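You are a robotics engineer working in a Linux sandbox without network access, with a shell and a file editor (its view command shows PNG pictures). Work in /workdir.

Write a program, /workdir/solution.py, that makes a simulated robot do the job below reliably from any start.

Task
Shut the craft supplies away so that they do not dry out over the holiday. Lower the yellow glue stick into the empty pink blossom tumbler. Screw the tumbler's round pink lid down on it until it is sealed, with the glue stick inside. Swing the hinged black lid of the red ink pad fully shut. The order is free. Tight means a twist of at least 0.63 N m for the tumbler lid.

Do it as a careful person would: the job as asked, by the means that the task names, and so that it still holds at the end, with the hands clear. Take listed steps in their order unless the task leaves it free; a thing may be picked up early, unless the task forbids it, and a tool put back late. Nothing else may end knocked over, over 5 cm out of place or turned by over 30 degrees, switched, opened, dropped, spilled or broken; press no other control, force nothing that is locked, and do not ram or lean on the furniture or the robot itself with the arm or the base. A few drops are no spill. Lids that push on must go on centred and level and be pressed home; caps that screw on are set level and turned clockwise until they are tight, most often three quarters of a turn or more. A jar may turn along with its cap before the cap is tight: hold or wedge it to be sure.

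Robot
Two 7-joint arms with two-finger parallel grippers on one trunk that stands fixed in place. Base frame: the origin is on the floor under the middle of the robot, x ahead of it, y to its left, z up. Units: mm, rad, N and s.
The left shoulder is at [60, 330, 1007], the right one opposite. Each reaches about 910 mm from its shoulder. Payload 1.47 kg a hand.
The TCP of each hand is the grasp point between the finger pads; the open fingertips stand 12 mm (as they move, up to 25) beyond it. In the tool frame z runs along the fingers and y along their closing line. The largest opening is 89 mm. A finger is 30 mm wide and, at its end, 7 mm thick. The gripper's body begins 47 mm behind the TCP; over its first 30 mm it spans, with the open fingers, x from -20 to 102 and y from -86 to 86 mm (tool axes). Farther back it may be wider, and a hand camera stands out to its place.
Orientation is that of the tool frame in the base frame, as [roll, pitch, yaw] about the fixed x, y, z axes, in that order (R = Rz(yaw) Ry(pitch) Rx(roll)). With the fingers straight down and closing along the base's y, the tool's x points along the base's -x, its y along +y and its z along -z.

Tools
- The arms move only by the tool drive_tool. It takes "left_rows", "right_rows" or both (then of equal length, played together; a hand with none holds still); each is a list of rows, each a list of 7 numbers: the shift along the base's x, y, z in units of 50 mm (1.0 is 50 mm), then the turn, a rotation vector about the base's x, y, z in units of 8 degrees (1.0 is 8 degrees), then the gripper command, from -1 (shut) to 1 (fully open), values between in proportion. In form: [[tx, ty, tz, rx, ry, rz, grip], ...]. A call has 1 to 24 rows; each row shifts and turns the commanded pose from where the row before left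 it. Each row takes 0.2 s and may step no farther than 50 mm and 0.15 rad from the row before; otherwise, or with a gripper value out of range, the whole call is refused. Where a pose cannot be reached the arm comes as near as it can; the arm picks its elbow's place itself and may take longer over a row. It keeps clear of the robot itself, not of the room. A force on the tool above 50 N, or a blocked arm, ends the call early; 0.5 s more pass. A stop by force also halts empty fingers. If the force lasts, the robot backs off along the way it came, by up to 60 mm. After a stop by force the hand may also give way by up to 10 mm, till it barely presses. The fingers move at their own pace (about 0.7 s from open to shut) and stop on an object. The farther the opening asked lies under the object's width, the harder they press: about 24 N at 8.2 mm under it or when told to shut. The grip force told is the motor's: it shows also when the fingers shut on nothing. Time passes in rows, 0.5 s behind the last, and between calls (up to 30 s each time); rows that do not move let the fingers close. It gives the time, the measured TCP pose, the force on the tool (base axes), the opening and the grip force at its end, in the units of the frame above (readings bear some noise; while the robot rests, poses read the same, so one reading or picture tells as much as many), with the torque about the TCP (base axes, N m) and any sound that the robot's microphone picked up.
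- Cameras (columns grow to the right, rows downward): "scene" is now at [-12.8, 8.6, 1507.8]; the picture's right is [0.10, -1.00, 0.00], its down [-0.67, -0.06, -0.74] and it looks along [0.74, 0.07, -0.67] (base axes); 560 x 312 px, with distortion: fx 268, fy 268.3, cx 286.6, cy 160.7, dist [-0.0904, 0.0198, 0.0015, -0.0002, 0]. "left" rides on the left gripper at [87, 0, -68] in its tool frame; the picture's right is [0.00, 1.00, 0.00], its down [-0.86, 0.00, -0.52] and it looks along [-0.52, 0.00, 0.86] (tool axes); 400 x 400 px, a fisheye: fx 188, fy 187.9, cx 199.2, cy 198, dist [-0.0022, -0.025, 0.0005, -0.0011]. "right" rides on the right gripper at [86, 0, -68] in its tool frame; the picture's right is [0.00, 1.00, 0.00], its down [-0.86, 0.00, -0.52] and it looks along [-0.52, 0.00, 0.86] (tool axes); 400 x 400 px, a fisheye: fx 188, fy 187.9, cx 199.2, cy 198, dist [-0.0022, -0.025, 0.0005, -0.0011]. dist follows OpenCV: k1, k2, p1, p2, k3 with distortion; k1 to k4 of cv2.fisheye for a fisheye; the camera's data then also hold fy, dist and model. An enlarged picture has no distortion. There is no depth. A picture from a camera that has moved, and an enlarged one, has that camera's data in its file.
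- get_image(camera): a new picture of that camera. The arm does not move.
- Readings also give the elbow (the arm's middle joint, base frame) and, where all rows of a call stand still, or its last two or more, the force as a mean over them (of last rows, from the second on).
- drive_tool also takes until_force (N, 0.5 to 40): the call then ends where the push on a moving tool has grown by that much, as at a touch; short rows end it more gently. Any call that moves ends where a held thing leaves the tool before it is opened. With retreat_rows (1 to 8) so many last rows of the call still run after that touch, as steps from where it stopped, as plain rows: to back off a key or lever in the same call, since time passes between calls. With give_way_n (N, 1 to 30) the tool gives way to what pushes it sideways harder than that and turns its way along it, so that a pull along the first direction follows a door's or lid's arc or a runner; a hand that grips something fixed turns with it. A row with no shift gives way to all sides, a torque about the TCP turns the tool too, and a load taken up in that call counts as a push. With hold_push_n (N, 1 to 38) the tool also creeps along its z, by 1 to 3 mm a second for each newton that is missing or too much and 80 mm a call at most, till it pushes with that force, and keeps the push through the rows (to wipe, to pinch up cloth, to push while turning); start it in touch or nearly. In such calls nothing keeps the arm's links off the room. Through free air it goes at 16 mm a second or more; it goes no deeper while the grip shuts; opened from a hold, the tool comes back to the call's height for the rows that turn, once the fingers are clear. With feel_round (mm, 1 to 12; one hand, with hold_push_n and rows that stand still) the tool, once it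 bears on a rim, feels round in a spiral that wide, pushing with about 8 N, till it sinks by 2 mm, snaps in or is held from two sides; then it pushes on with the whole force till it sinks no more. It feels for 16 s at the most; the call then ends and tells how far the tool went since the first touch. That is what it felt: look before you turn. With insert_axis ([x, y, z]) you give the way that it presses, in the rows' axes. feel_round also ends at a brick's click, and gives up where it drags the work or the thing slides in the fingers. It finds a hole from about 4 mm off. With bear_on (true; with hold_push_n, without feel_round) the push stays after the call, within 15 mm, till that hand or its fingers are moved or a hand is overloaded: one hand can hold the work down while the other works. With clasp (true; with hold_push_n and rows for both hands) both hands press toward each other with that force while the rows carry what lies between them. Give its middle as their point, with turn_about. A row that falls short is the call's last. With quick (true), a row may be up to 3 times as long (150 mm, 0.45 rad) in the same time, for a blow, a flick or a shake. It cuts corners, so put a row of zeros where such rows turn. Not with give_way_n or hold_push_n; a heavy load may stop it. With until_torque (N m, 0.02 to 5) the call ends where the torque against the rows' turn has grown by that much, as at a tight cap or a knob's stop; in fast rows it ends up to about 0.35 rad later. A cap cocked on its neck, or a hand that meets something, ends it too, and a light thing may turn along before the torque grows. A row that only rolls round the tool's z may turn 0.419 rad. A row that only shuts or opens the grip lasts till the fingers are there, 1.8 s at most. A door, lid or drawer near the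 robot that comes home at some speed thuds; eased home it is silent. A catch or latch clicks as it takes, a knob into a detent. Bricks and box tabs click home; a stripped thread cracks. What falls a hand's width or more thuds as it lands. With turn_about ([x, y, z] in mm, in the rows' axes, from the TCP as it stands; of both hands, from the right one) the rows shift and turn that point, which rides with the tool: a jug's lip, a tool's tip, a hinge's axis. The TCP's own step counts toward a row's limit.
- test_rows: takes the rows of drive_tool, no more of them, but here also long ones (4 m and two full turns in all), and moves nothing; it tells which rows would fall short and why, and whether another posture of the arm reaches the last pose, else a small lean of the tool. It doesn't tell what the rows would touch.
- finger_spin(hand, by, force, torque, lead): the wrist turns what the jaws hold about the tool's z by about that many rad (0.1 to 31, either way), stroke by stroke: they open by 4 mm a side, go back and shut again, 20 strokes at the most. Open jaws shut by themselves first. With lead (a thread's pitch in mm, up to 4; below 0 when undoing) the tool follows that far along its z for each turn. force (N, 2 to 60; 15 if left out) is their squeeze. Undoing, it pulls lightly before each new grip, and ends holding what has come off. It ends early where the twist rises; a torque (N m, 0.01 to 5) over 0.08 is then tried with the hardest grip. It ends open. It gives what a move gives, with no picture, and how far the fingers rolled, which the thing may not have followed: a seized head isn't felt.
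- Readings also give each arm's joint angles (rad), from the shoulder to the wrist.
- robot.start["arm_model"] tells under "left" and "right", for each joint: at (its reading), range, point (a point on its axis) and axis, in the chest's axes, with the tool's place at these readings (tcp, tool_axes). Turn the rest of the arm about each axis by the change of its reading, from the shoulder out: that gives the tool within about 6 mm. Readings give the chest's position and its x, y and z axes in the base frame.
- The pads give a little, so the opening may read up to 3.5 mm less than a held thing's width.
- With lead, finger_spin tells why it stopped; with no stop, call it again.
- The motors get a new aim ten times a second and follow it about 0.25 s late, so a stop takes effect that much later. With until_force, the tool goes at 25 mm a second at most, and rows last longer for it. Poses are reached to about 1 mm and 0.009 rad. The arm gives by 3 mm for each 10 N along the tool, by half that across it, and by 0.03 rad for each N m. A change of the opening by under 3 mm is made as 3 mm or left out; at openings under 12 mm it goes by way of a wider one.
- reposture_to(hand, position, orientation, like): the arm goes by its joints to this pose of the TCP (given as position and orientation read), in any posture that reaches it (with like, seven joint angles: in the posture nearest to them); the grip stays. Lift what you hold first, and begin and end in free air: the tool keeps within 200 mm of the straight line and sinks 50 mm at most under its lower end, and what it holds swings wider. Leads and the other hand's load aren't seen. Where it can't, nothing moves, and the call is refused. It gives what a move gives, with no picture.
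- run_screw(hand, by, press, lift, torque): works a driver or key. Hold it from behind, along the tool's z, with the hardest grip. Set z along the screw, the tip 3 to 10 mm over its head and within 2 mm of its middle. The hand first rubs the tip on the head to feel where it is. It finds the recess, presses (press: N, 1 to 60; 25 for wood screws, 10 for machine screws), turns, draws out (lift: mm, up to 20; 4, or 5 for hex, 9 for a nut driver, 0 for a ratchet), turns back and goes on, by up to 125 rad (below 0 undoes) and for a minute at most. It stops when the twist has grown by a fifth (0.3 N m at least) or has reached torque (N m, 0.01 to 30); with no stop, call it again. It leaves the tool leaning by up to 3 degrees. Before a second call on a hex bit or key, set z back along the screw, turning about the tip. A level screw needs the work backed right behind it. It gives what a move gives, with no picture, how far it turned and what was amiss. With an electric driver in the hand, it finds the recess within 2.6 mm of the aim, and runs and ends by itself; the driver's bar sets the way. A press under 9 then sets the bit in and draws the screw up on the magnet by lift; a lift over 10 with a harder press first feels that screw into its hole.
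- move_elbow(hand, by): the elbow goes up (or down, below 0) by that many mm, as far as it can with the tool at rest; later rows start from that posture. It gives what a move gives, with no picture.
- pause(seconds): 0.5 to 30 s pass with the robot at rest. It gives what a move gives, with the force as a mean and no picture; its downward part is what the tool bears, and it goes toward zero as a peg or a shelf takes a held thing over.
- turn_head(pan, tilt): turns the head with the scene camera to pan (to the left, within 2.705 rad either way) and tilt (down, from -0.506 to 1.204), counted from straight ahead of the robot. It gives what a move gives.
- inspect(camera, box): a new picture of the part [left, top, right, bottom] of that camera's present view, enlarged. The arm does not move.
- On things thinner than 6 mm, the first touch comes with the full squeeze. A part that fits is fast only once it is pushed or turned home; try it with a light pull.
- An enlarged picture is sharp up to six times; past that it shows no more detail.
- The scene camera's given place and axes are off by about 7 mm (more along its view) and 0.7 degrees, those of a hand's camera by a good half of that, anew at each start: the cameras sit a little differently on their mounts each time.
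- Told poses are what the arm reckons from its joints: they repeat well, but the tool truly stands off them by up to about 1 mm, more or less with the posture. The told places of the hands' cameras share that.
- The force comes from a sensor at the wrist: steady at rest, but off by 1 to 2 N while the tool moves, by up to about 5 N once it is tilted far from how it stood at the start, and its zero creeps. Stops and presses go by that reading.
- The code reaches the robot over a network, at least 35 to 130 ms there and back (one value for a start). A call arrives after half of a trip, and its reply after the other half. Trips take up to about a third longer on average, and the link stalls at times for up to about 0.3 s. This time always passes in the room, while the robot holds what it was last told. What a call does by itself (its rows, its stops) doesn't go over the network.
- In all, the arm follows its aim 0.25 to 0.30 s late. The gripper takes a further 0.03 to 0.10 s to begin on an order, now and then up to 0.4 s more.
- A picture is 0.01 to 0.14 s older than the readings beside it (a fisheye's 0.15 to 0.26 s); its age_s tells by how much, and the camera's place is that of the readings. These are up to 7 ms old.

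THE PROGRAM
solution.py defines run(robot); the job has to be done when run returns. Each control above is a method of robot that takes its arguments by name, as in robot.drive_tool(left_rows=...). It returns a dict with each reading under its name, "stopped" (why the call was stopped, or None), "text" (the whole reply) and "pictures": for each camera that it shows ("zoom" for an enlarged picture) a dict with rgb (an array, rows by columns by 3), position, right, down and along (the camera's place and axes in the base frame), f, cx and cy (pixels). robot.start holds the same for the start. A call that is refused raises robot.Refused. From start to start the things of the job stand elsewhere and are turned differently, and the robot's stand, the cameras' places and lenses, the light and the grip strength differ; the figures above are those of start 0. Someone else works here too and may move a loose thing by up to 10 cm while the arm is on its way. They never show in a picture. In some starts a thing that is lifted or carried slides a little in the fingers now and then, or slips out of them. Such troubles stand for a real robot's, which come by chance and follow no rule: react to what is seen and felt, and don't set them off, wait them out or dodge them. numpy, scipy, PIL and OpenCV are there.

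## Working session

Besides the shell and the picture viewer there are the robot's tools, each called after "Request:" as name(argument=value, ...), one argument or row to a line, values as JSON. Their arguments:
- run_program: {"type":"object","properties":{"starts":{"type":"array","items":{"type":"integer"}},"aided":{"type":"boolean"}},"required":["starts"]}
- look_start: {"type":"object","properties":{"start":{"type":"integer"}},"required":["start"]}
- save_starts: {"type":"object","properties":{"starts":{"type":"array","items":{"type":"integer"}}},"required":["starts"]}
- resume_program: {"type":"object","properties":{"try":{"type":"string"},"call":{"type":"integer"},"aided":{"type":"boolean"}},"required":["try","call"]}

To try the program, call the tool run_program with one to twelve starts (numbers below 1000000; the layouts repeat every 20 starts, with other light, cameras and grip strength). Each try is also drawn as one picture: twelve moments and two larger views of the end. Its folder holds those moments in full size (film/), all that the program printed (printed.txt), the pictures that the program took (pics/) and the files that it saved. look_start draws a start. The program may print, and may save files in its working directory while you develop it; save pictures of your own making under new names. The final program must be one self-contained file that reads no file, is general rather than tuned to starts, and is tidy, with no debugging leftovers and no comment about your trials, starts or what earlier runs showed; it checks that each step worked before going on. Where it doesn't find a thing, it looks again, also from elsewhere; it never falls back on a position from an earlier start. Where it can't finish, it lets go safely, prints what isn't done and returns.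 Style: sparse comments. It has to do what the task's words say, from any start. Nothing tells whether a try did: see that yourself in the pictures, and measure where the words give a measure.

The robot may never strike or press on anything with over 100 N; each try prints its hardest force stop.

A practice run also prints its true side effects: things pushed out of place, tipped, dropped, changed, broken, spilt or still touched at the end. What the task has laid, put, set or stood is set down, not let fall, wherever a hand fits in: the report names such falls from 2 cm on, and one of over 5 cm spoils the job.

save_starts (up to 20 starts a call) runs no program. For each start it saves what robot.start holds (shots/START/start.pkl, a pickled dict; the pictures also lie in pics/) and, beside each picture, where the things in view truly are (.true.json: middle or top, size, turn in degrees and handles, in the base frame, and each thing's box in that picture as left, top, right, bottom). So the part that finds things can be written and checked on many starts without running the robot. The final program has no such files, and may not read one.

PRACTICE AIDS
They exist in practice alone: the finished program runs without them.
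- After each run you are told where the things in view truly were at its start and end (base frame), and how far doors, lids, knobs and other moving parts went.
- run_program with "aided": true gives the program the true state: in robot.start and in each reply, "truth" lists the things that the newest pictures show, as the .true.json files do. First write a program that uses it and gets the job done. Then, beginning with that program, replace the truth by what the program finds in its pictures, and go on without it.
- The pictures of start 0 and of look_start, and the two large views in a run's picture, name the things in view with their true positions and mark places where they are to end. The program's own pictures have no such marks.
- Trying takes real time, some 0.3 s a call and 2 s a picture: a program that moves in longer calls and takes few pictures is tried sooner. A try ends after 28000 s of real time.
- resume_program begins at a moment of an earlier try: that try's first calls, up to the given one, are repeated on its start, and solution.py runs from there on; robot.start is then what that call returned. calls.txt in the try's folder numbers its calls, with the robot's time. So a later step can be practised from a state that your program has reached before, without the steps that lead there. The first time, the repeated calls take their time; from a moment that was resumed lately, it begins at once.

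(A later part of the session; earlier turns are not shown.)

View /workdir/pics/m0.png

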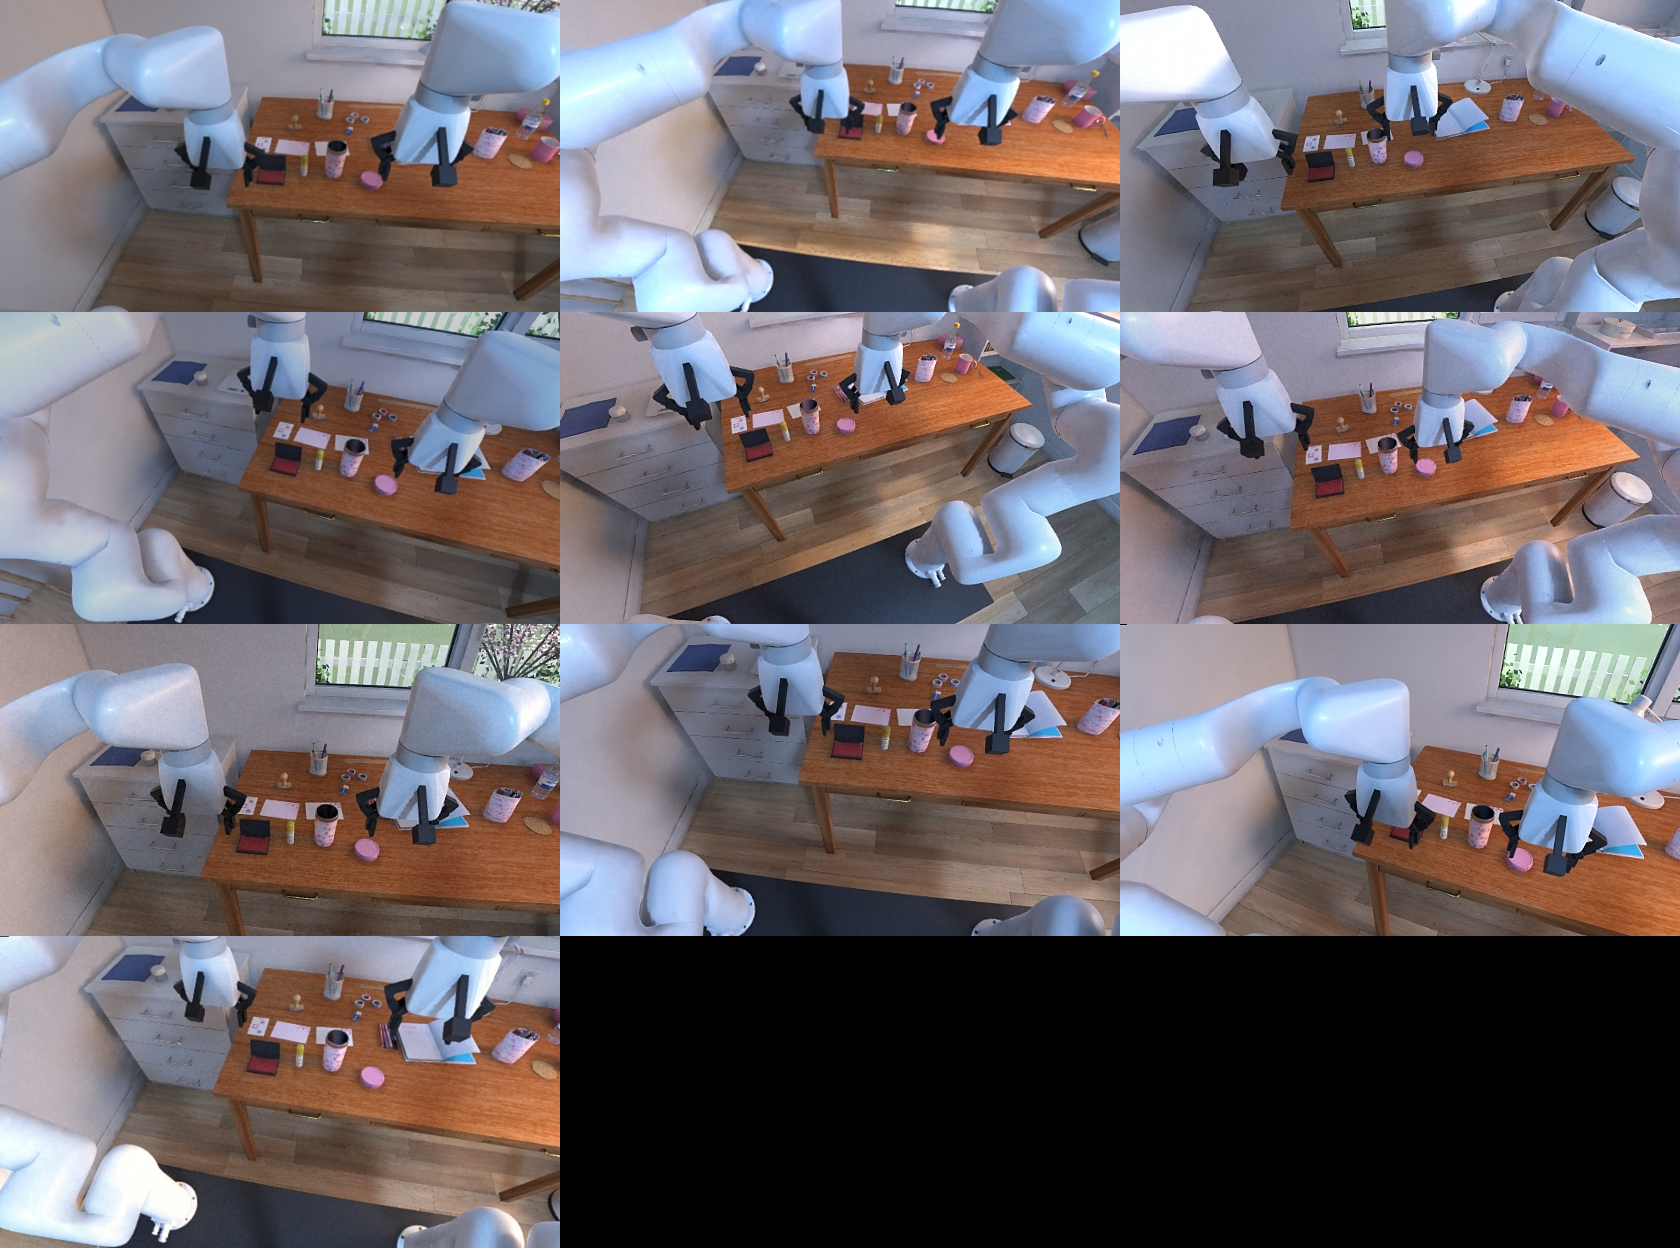

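View /workdir/pics/m1.png

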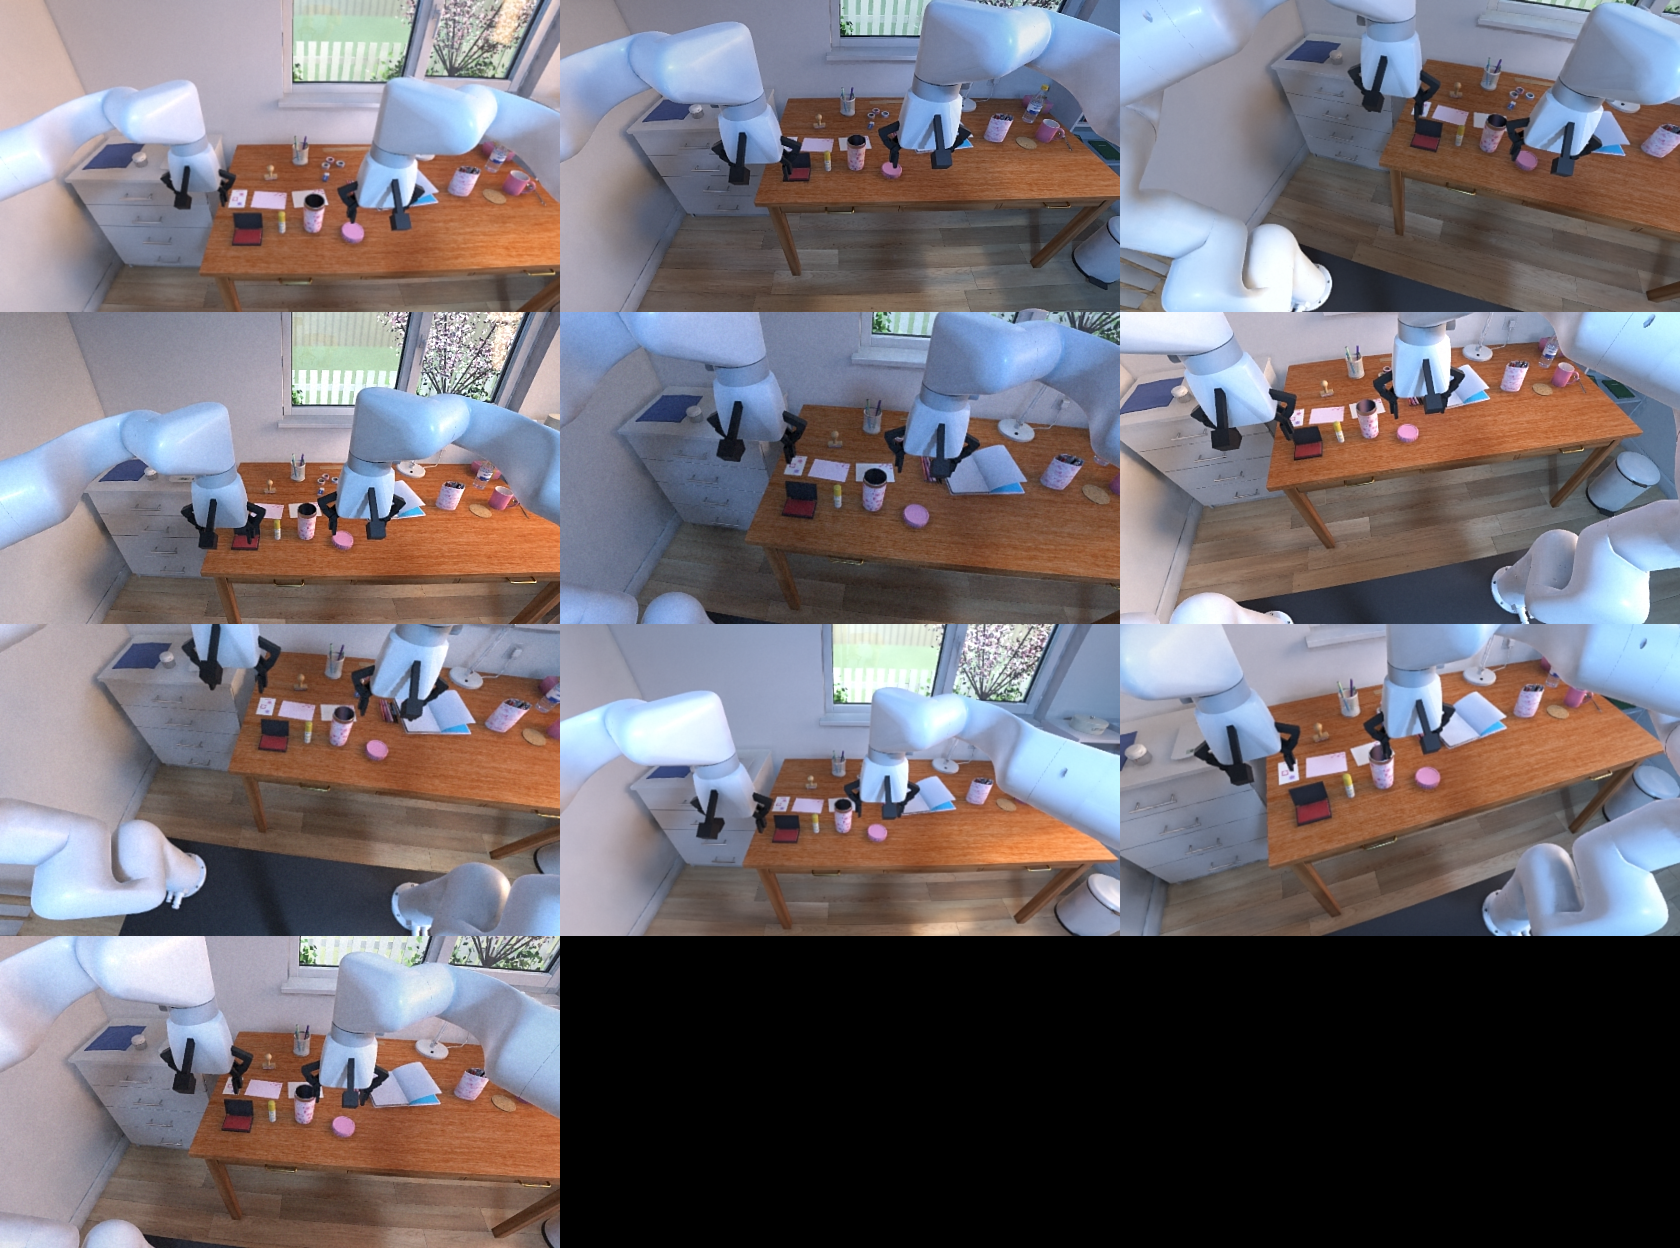

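```bash
cd /workdir; mkdir -p dev; cat > dev/base.py <<'EOF'
import numpy as np, cv2, pickle
from scipy.spatial.transform import Rotation as Rot

DOWN = np.array([[-1.0, 0, 0], [0, 1, 0], [0, 0, -1]])
def rz(a): return Rot.from_rotvec([0, 0, a]).as_matrix()
def ry(a): return Rot.from_rotvec([0, a, 0]).as_matrix()
def rx(a): return Rot.from_rotvec([a, 0, 0]).as_matrix()

class Bot:
    def __init__(s, robot):
        s.r = robot; s.last = robot.start; s.grip = {'left': 1.0, 'right': 1.0}
    def pos(s, h): return np.array(s.last[h + '_position'], float)
    def rot(s, h): return Rot.from_euler('xyz', s.last[h + '_orientation']).as_matrix()
    def rows(s, h, p, R=None, step=40, astep=0.14, g=None):
        d = np.array(p, float) - s.pos(h)
        w = np.zeros(3) if R is None else Rot.from_matrix(R @ s.rot(h).T).as_rotvec()
        n = int(max(1, np.ceil(np.linalg.norm(d) / step), np.ceil(np.linalg.norm(w) / astep)))
        g = s.grip[h] if g is None else g
        return [[*(d / n / 50), *(w / n / np.radians(8)), g] for _ in range(n)]
    def drive(s, h, rows, **k):
        for i in range(0, len(rows), 24):
            s.last = s.r.drive_tool(**{h + '_rows': [[float(v) for v in r] for r in rows[i:i + 24]]}, **k)
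            if s.last['stopped']: print('STOP', s.last['stopped']); break
        s.grip[h] = rows[-1][6]
        return s.last
    def move(s, h, p, R=None, step=40, astep=0.14, g=None, **k):
        return s.drive(h, s.rows(h, p, R, step, astep, g), **k)
    def setgrip(s, h, g):
        return s.drive(h, [[0] * 6 + [g]])
    def show(s, h, tag=''):
        L = s.last
        print(tag, h, 't', L['time'], L[h + '_position'], L[h + '_orientation'], 'F', L[h + '_force'], 'T', L[h + '_ft_torque'], 'w', L[h + '_width'], L[h + '_grip_force'], 'q', L[h + '_joint angles'], L['stopped'])

def proj(c, P):
    P = np.atleast_2d(np.array(P, float)) - c['position']
    X = P @ np.array([c['right'], c['down'], c['along']]).T
    x, y = X[:, 0] / X[:, 2], X[:, 1] / X[:, 2]
    m = c.get('model')
    if m == 'fisheye':
        r = np.hypot(X[:, 0], X[:, 1]); t = np.arctan2(r, X[:, 2]); k = c['dist']
        td = t * (1 + k[0] * t**2 + k[1] * t**4 + k[2] * t**6 + k[3] * t**8)
        x, y = td * X[:, 0] / r, td * X[:, 1] / r
    elif m == 'radial':
        k1, k2, p1, p2, k3 = c['dist']; r2 = x * x + y * y
        g = 1 + k1 * r2 + k2 * r2**2 + k3 * r2**3
        x, y = x * g + 2 * p1 * x * y + p2 * (r2 + 2 * x * x), y * g + p1 * (r2 + 2 * y * y) + 2 * p2 * x * y
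    return np.c_[c['f'] * x + c['cx'], c.get('fy', c['f']) * y + c['cy']]
EOF
cat dev/base.py > solution.py; cat >> solution.py <<'EOF'

def run(robot):
    b = Bot(robot)
    print(robot.start.get('truth'))
    T = np.array([640., -100, 740])
    b.move('right', [350, -350, 1150], DOWN); print(b.last['text']); print(b.last.keys(), b.last['pictures'].keys())
    b.move('left', [350, 350, 1150], DOWN)
    r = robot.turn_head(pan=0.0, tilt=0.85); print(r['text']); print(r['pictures'].keys())
    r = robot.get_image(camera='scene'); print(r.keys(), r['text'])
    c = r['pictures']['scene']
    for P, w in (([640, -100, 811], 40), ([600, -250, 750], 30), ([620, 20, 790], 30), ([600, 150, 770], 35), ([620, -40, 780], 110)):
        u, v = proj(c, P)[0]
        r = robot.inspect(camera='scene', box=[int(u - w), int(v - w), int(u + w), int(v + w)])
        print(r['text'], {k: (v.shape if k == 'rgb' else v) for k, v in r['pictures']['zoom'].items()})
    b.move('right', [600, -250, 850], DOWN); b.show('right')
    r = robot.inspect(camera='right', box=[100, 100, 300, 300]); print(r['text'], {k: (v.shape if k == 'rgb' else v) for k, v in r['pictures']['zoom'].items()})
    b.move('right', [600, -250, 950], DOWN); b.show('right')
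    b.move('right', [640, -100, 950], DOWN); b.show('right')
    r = robot.inspect(camera='right', box=[100, 100, 300, 300])
    b.move('right', [560, -300, 1050], DOWN); b.show('right')
    b.move('left', [600, 150, 880], DOWN); b.show('left')
    r = robot.inspect(camera='left', box=[100, 100, 300, 300])
    b.move('left', [450, 50, 1100], DOWN); b.show('left')
    for g in (1, -0.4, -1):
        b.setgrip('left', g); b.show('left')
        u, v = proj(c, [450, 50, 1130])[0]
        robot.inspect(camera='scene', box=[int(u - 55), int(v - 55), int(u + 55), int(v + 55)])
EOF
```

```text
(no output)
```

Request:
run_program(
  starts=[5],
  aided=true,
)

```text
start 5: the program ran to its end; ended at 22 s after 24 calls; force stops 0; side effects: none; picture: runs/002_start5/film.png
truly, at the start (base frame, mm): glue stick middle [620.0, 20.0, 788.0], turned -90.0 degrees; tumbler top [640.0, -100.0, 744.0], turned -90.0 degrees; blossom tumbler middle [640.0, -100.0, 811.0], turned -90.0 degrees; ink pad lid middle [634.0, 150.0, 784.0], turned to 100.6 degrees (shut 0.0, open 180.0); tumbler lid middle [600.0, -250.0, 751.0], turned -90.0 degrees
truly, at the end (base frame, mm): glue stick middle [620.0, 20.0, 788.0], turned -90.0 degrees; tumbler top [640.0, -100.0, 744.0], turned -90.0 degrees; blossom tumbler middle [640.0, -100.0, 811.0], turned -90.0 degrees; ink pad lid middle [634.0, 150.0, 784.0], turned to 100.6 degrees (shut 0.0, open 180.0); tumbler lid middle [600.0, -250.0, 751.0], turned -90.0 degrees; brown gel pen tip middle [771.0, -346.0, 746.0], slid to -0.0 (shut 0.0, open 4.0); rose highlighter cap middle [791.0, -314.0, 746.0], turned -83.0 degrees; coral felt pen cap middle [795.0, -295.0, 746.0], turned -87.0 degrees; pale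 pink highlighter cap middle [794.0, -329.0, 745.0], turned -82.0 degrees; ink pad middle [584.0, 150.0, 747.0], turned -90.0 degrees; blue wave pen middle [828.0, -349.0, 745.0], turned -84.0 degrees; brown gel pen middle [830.0, -337.0, 745.0], turned -81.0 degrees; rose highlighter middle [847.0, -307.0, 745.0], turned -83.0 degrees; pale pink highlighter middle [850.0, -322.0, 745.0], turned -82.0 degrees; coral felt pen middle [851.0, -292.0, 745.0], turned -87.0 degrees; brown gel pen clip middle [866.0, -335.0, 748.0], turned to -0.0 degrees (shut 0.0, open 12.0)
truly, parts that move: ink pad lid turns from 0 (shut) to 180 (open) degrees: 100.6 at the start, 100.6 to 100.6 on the way, 100.6 at the end; left desk drawer slides from 0 (shut) to 330 (open) mm: 0 at the start, 0 to 0 on the way, 0 at the end; brown gel pen tip slides from 0 (shut) to 4 (open) mm: -0 at the start, -0 to -0 on the way, -0 at the end; brown gel pen clip turns from 0 (shut) to 12 (open) degrees: -0 at the start, -0 to -0 on the way, -0 at the end; blue wave pen clip turns from 0 (shut) to 12 (open) degrees: -0 at the start, -0 to -0 on the way, -0 at the end
75.2, 'age_s': 0.049, 'rgb': (312, 560, 3)}
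4.42 times; it has an f, cx and cy of its own {'position': array([-1.8400e+01,  2.0000e-01,  1.4977e+03]), 'right': array([ 0.0016, -1.    ,  0.    ]), 'down': array([-0.7516, -0.0012, -0.6596]), 'along': array([ 0.6596,  0.0011, -0.7516]), 'f': 1046.2, 'cx': 447.7, 'cy': 141.3, 'age_s': 0.042, 'rgb': (312, 560, 3)}
1.36 times; it has an f, cx and cy of its own {'position': array([-1.8400e+01,  2.0000e-01,  1.4977e+03]), 'right': array([ 0.0016, -1.    ,  0.    ]), 'down': array([-0.7516, -0.0012, -0.6596]), 'along': array([ 0.6596,  0.0011, -0.7516]), 'f': 322.2, 'cx': 266.0, 'cy': 158.8, 'age_s': 0.035, 'rgb': (312, 560, 3)}
 right t 8.6 [598.6, -249.5, 851.1] [3.141, -0.004, 3.142] F [0.1, 0.0, -0.2] T [0.01, 0.01, 0.0] w 88.7 0.0 q [2.414, -0.648, -2.114, 1.855, -0.649, 1.023, -2.567] None
1.58 times; it has an f, cx and cy of its own {'position': array([ 511.8, -249.9,  919.6]), 'right': array([-6.0e-04,  1.0e+00,  1.3e-03]), 'down': array([ 8.572e-01, -1.000e-04,  5.151e-01]), 'along': array([ 0.5151,  0.0014, -0.8572]), 'f': 296.2, 'cx': 197.8, 'cy': 194.6, 'age_s': 0.173, 'rgb': (400, 400, 3)}
 right t 9.8 [599.8, -251.5, 949.9] [-3.141, 0.007, 3.141] F [0.2, 0.0, 0.1] T [0.0, 0.05, 0.0] w 88.7 0.1 q [2.344, -0.517, -1.995, 1.74, -0.503, 1.211, -2.658] None
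 right t 12.1 [640.6, -101.5, 949.8] [3.14, -0.002, -3.142] F [0.1, 0.1, 0.0] T [-0.01, 0.02, 0.0] w 88.7 0.1 q [2.892, -0.771, -2.154, 1.302, -0.63, 1.389, -2.435] None
 right t 13.9 [559.9, -298.2, 1049.6] [3.138, 0.0, -3.14] F [0.0, 0.3, -0.2] T [-0.02, 0.02, 0.0] w 88.7 0.0 q [1.988, -0.272, -1.768, 1.709, -0.269, 1.384, -2.88] None
 left t 16.7 [600.3, 150.3, 880.2] [3.14, -0.002, -3.14] F [0.0, 0.2, 0.5] T [-0.05, -0.01, 0.0] w 88.7 0.0 q [0.897, 0.513, -0.684, 1.733, 0.368, 1.03, -3.058] None
 left t 19.0 [449.2, 49.5, 1100.7] [3.141, 0.002, -3.141] F [0.2, 0.0, -0.1] T [-0.01, 0.04, 0.0] w 88.7 0.0 q [1.211, 0.012, -0.592, 1.646, 0.005, 1.484, -2.522] None
 left t 19.8 [449.6, 49.5, 1100.3] [3.141, 0.0, -3.141] F [0.2, 0.3, -0.1] T [-0.04, 0.03, 0.0] w 88.7 0.0 q [1.21, 0.014, -0.592, 1.644, 0.009, 1.485, -2.524] None
 left t 21.0 [449.6, 49.5, 1100.2] [3.141, 0.0, -3.141] F [0.2, 0.3, -0.2] T [-0.05, 0.04, 0.0] w 26.7 0.1 q [1.21, 0.016, -0.592, 1.644, 0.009, 1.485, -2.524] None
 left t 22.3 [449.6, 49.5, 1100.2] [3.141, 0.0, -3.141] F [0.3, 0.2, -0.1] T [-0.04, 0.03, -0.01] w 0.0 22.3 q [1.21, 0.016, -0.592, 1.644, 0.009, 1.485, -2.524] None
```

```bash
cd /workdir; ls -R runs/002_start5 | head -100; head -c 6000 runs/002_start5/printed.txt; cat runs/002_start5/calls.txt | cut -c1-200
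```

```text
runs/002_start5:
calls.txt
film
film.png
pics
printed.txt
solution.py

runs/002_start5/film:
00_0s.png
01_0s.png
02_5s.png
03_5s.png
04_5s.png
05_5s.png
06_12s.png
07_12s.png
08_19s.png
09_19s.png
10_22s.png
11_22s.png

runs/002_start5/pics:
000_left.json
000_left.png
000_right.json
000_right.png
000_scene.json
000_scene.png
005_scene.json
005_scene.png
006_zoom.json
006_zoom.png
007_zoom.json
007_zoom.png
008_zoom.json
008_zoom.png
009_zoom.json
009_zoom.png
010_zoom.json
010_zoom.png
012_zoom.json
012_zoom.png
016_zoom.json
016_zoom.png
019_zoom.json
019_zoom.png
023_zoom.json
023_zoom.png
025_zoom.json
025_zoom.png
027_zoom.json
027_zoom.png
[{'name': 'glue stick', 'centre': [620.0, 20.0, 788.0], 'size': [25.0, 24.0, 97.0], 'yaw': -90.0, 'tilt': 0, 'foot_top_z': [740.0, 837.0]}, {'name': 'tumbler', 'top': [640.0, -100.0, 744.0], 'size': [46.0, 46.0], 'yaw': -90.0}, {'name': 'blossom tumbler', 'centre': [640.0, -100.0, 811.0], 'size': [78.0, 76.0, 142.0], 'yaw': -90.0, 'tilt': 0, 'foot_top_z': [740.0, 882.0]}, {'name': 'ink pad lid', 'centre': [634.0, 150.0, 784.0], 'handles': [[637.0, 150.0, 819.0]], 'moves': 'turns', 'axis': [0.0, 1.0, 0.0], 'pivot': [621.0, 150.0, 748.0], 'now': 100.6, 'shut_open': [0.0, 180.0]}, {'name': 'tumbler lid', 'centre': [600.0, -250.0, 751.0], 'size': [87.0, 87.0, 23.0], 'yaw': -90.0, 'tilt': 0, 'foot_top_z': [740.0, 763.0]}]
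time: 2.4
left_position: [362.6, 148.2, 1181.2]
left_orientation: [3.141, 0.0, -3.141]
left_force: [0.1, 0.2, 0.0]
left_ft_torque: [-0.02, 0.02, 0.0]
left_width: 88.7
left_grip_force: 0.1
left_joint angles: [1.086, -0.386, -0.391, 1.765, -0.147, 1.733, -2.445]
left_elbow: [46.8, 397.1, 1297.0]
right_position: [350.8, -349.3, 1149.3]
right_orientation: [3.142, 0.0, 3.141]
right_force: [-0.1, -0.1, 0.1]
right_ft_torque: [0.03, 0.0, 0.0]
right_width: 88.7
right_grip_force: 0.0
right_joint angles: [1.033, -0.812, -0.59, 2.005, -0.431, 1.831, -2.658]
right_elbow: [-8.2, -502.0, 1239.9]
right joints allow a turn about the tool's z of: [6.283, -1.396]
chest position: [-0.1, -0.0, 1007.0]
chest axes: [[1.0, 0.0, 0.0], [0.0, 1.0, 0.0], [0.0, 0.0, 1.0]]
head pan, tilt: [-0.23, 0.871]
dict_keys(['stopped', 'text', 'time', 'left_position', 'left_orientation', 'left_force', 'left_ft_torque', 'left_width', 'left_grip_force', 'left_joint angles', 'left_elbow', 'right_position', 'right_orientation', 'right_force', 'right_ft_torque', 'right_width', 'right_grip_force', 'right_joint angles', 'right_elbow', "right joints allow a turn about the tool's z of", 'chest position', 'chest axes', 'head pan, tilt', 'truth', 'pictures']) dict_keys([])
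time: 5.4
left_position: [349.9, 350.0, 1149.6]
left_orientation: [3.141, 0.0, -3.141]
left_force: [-0.1, -0.1, 0.0]
left_ft_torque: [0.01, -0.02, 0.01]
left_width: 88.7
left_grip_force: 0.0
left_joint angles: [0.918, -0.766, -0.548, 2.014, -0.379, 1.798, -2.726]
left_elbow: [-22.0, 481.8, 1248.9]
right_position: [350.8, -349.5, 1149.4]
right_orientation: [3.142, 0.0, 3.141]
right_force: [0.0, -0.1, 0.2]
right_ft_torque: [0.02, 0.02, 0.0]
right_width: 88.7
right_grip_force: 0.0
right_joint angles: [1.033, -0.812, -0.59, 2.005, -0.431, 1.831, -2.658]
right_elbow: [-8.2, -502.0, 1239.9]
chest position: [-0.1, -0.0, 1007.0]
chest axes: [[1.0, 0.0, 0.0], [0.0, 1.0, 0.0], [0.0, 0.0, 1.0]]
head pan, tilt: [0.002, 0.85]
dict_keys([])
dict_keys(['stopped', 'text', 'taken', 'truth', 'pictures']) taken
3.86 times; it has an f, cx and cy of its own {'position': array([-1.8400e+01,  2.0000e-01,  1.4977e+03]), 'right': array([ 0.0016, -1.    ,  0.    ]), 'down': array([-0.7516, -0.0012, -0.6596]), 'along': array([ 0.6596,  0.0011, -0.7516]), 'f': 913.3, 'cx': 184.4, 'cy': 197.9, 'age_s': 0.039, 'rgb': (312, 560, 3)}
5.13 times; it has an f, cx and cy of its own {'position': array([-1.8400e+01,  2.0000e-01,  1.4977e+03]), 'right': array([ 0.0016, -1.    ,  0.    ]), 'down': array([-0.7516, -0.0012, -0.6596]), 'along': array([ 0.6596,  0.0011, -0.7516]), 'f': 1215.0, 'cx': -33.6, 'cy': 123.3, 'age_s': 0.032, 'rgb': (312, 560, 3)}
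5.18 times; it has an f, cx and cy of its own {'position': array([-1.8400e+01,  2.0000e-01,  1.4977e+03]), 'right': array([ 0.0016, -1.    ,  0.    ]), 'down': array([-0.7516, -0.0012, -0.6596]), 'along': array([ 0.6596,  0.0011, -0.7516]), 'f': 1226.2, 'cx': 308.9, 'cy': 175.2, 'age_s': 0.049, 'rgb': (312, 560, 3)}
4.42 times; it has an f, cx and cy of its own {'position': array([-1.8400e+01,  2.0000e-01,  1.4977e+03]), 'right': array([ 0.0016, -1.    ,  0.    ]), 'down': array([-0.7516, -0.0012, -0.6596]), 'along': array([ 0.6596,  0.0011, -0.7516]), 'f': 1046.2, 'cx': 447.7, 'cy': 141.3, 'age_s': 0.042, 'rgb': (312, 560, 3)}
1.36 times; it has an f, cx and cy of its own {'position': array([-1.8400e+01,  2.0000e-01,  1.4977e+03]), 'right': array([ 0.0016, -1.    ,  0.    ]), 'down': array([-0.7516, -0.0012, -0.6596]), 'along': array([ 0.6596,  0.0011, -0.7516]), 'f': 322.2, 'cx': 266.0, 'cy': 158.8, 'age_s': 0.035, 'rgb': (312, 560, 3)}
 right t 8.6 [598.6, -249.5, 851.1] [3.141, -0.004, 3.142] F [0.1, 0.0, -0.2] T [0.01, 0.01, 0.0] w 88.7 0.0 q [2.414, -0.648, -2.114, 1.855, -0.649, 1.023, -2.567] None
1.58 times; it has an f, cx and cy of its own {'position': array([ 511.8, -249.9,  919.6]), 'right': array([-6.0e-04,  1.0e+00,  1.3e-03]), 'down': array([ 8.572e-01, -1.000e-04,  5.151e-01]), 'along': array([ 0.5151,  0.0014, -0.8572]), 'f': 296.2, 'cx': 197.8, 'cy': 194.6, 'age_s': 0.173, 'rgb': (400, 400, 3)}
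 right t 9.8 [599.8, -251.5, 949.9] [-3.141, 0.007, 3.141] F [0.2, 0.0, 0.1] T [0.0, 0.05, 0.0] w 88.7 0.1 q [2.344, -0.517, -1.995, 1.74, -0.503, 1.211, -2.658] None
 right t 12.1 [640.6, -101.5, 949.8] [3.14, -0.002, -3.142] F [0.1, 0.1, 0.0] T [-0.01, 0.02, 0.0] w 88.7 0.1 q [2.892, -0.771, -2.154, 1.302, -0.63, 1.389, -2.435] None
 right t 13.9 [559.9, -298.2, 1049.6] [3.138, 0.0, -3.14] F [0.0, 0.3, -0.2] T [-0.02, 0.02, 0.0] w 88.7 0.0 q [1.988, -0.272, -1.768, 1.709, -0.269, 1.384, -2.88] None
 left t 16.7 [600.3, 150.3, 880.2] [3.14, -0.002, -3.14] F [0.0, 0.2, 0.5] T [-0.05, -0.01, 0.0] w 88.7 0.0 q [0.897, 0.513, -0.684, 1.733, 0.368, 1.03, -3.058] None
 left t 19.0 [449.2, 49.5, 1100.7] [3.141, 0.002, -3.141] F [0.2, 0.0, -0.1] T [-0.01, 0.04, 0.0] w 88.7 0.0 q [1.211, 0.012, -0.592, 1.646, 0.005, 1.484, -2.522] None
 left t 19.8 [449.6, 49.5, 1100.3] [3.141, 0.0, -3.141] F [0.2, 0.3, -0.1] T [-0.04, 0.03, 0.0] w 88.7 0.0 q [1.21, 0.014, -0.592, 1.644, 0.009, 1.485, -2.524] None
 left t 21.0 [449.6, 49.5, 1100.2] [3.141, 0.0, -3.141] F [0.2, 0.3, -0.2] T [-0.05, 0.04, 0.0] w 26.7 0.1 q [1.21, 0.016, -0.592, 1.644, 0.009, 1.4851 2.4 s drive_tool
2 4.2 s drive_tool
3 5.4 s turn_head
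4 5.5 s get_image
5 5.5 s inspect
6 5.6 s inspect
7 5.6 s inspect
8 5.7 s inspect
9 5.7 s inspect
10 8.6 s drive_tool
11 8.7 s inspect
12 9.8 s drive_tool
13 12.1 s drive_tool
14 12.1 s inspect
15 13.9 s drive_tool
16 16.7 s drive_tool
17 16.8 s inspect
18 19.0 s drive_tool
19 19.8 s drive_tool
20 19.8 s inspect
21 21.0 s drive_tool
22 21.1 s inspect
23 22.3 s drive_tool
24 22.3 s inspect
```

View /workdir/runs/002_start5/film.png

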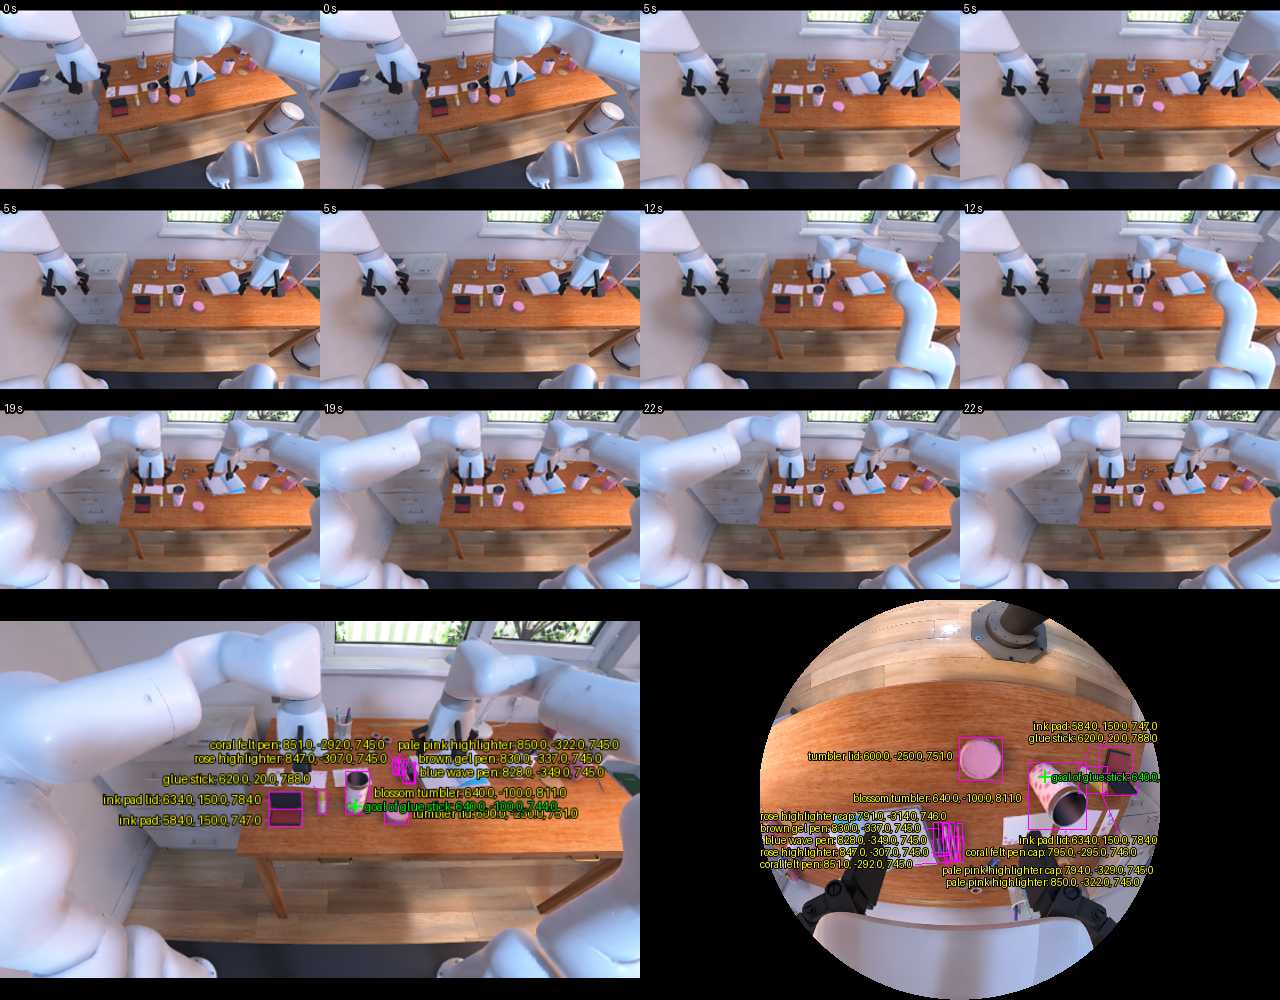

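```bash
cd /workdir; cat > dev/mont.py <<'EOF'
import sys
from PIL import Image, ImageDraw
out=sys.argv[1]; cols=int(sys.argv[2]); sc=float(sys.argv[3]); fs=sys.argv[4:]
ims=[Image.open(f).convert('RGB') for f in fs]
ims=[i.resize((int(i.width*sc),int(i.height*sc)),Image.BICUBIC) for i in ims]
w=max(i.width for i in ims); h=max(i.height for i in ims)
M=Image.new('RGB',(w*cols,h*((len(ims)+cols-1)//cols)))
for k,i in enumerate(ims):
    ImageDraw.Draw(i).text((2,2),fs[k].replace('runs/','').replace('pics/','')[-34:],fill=(255,255,0))
    M.paste(i,((k%cols)*w,(k//cols)*h))
M.save(out)
EOF
P=runs/002_start5/pics; python3 dev/mont.py pics/a.png 2 1.4 $P/00[6-9]_zoom.png $P/02[357]_zoom.png $P/010_zoom.png; python3 dev/mont.py pics/b.png 3 1.4 $P/01[269]_zoom.png
```

```text
(no output)
```

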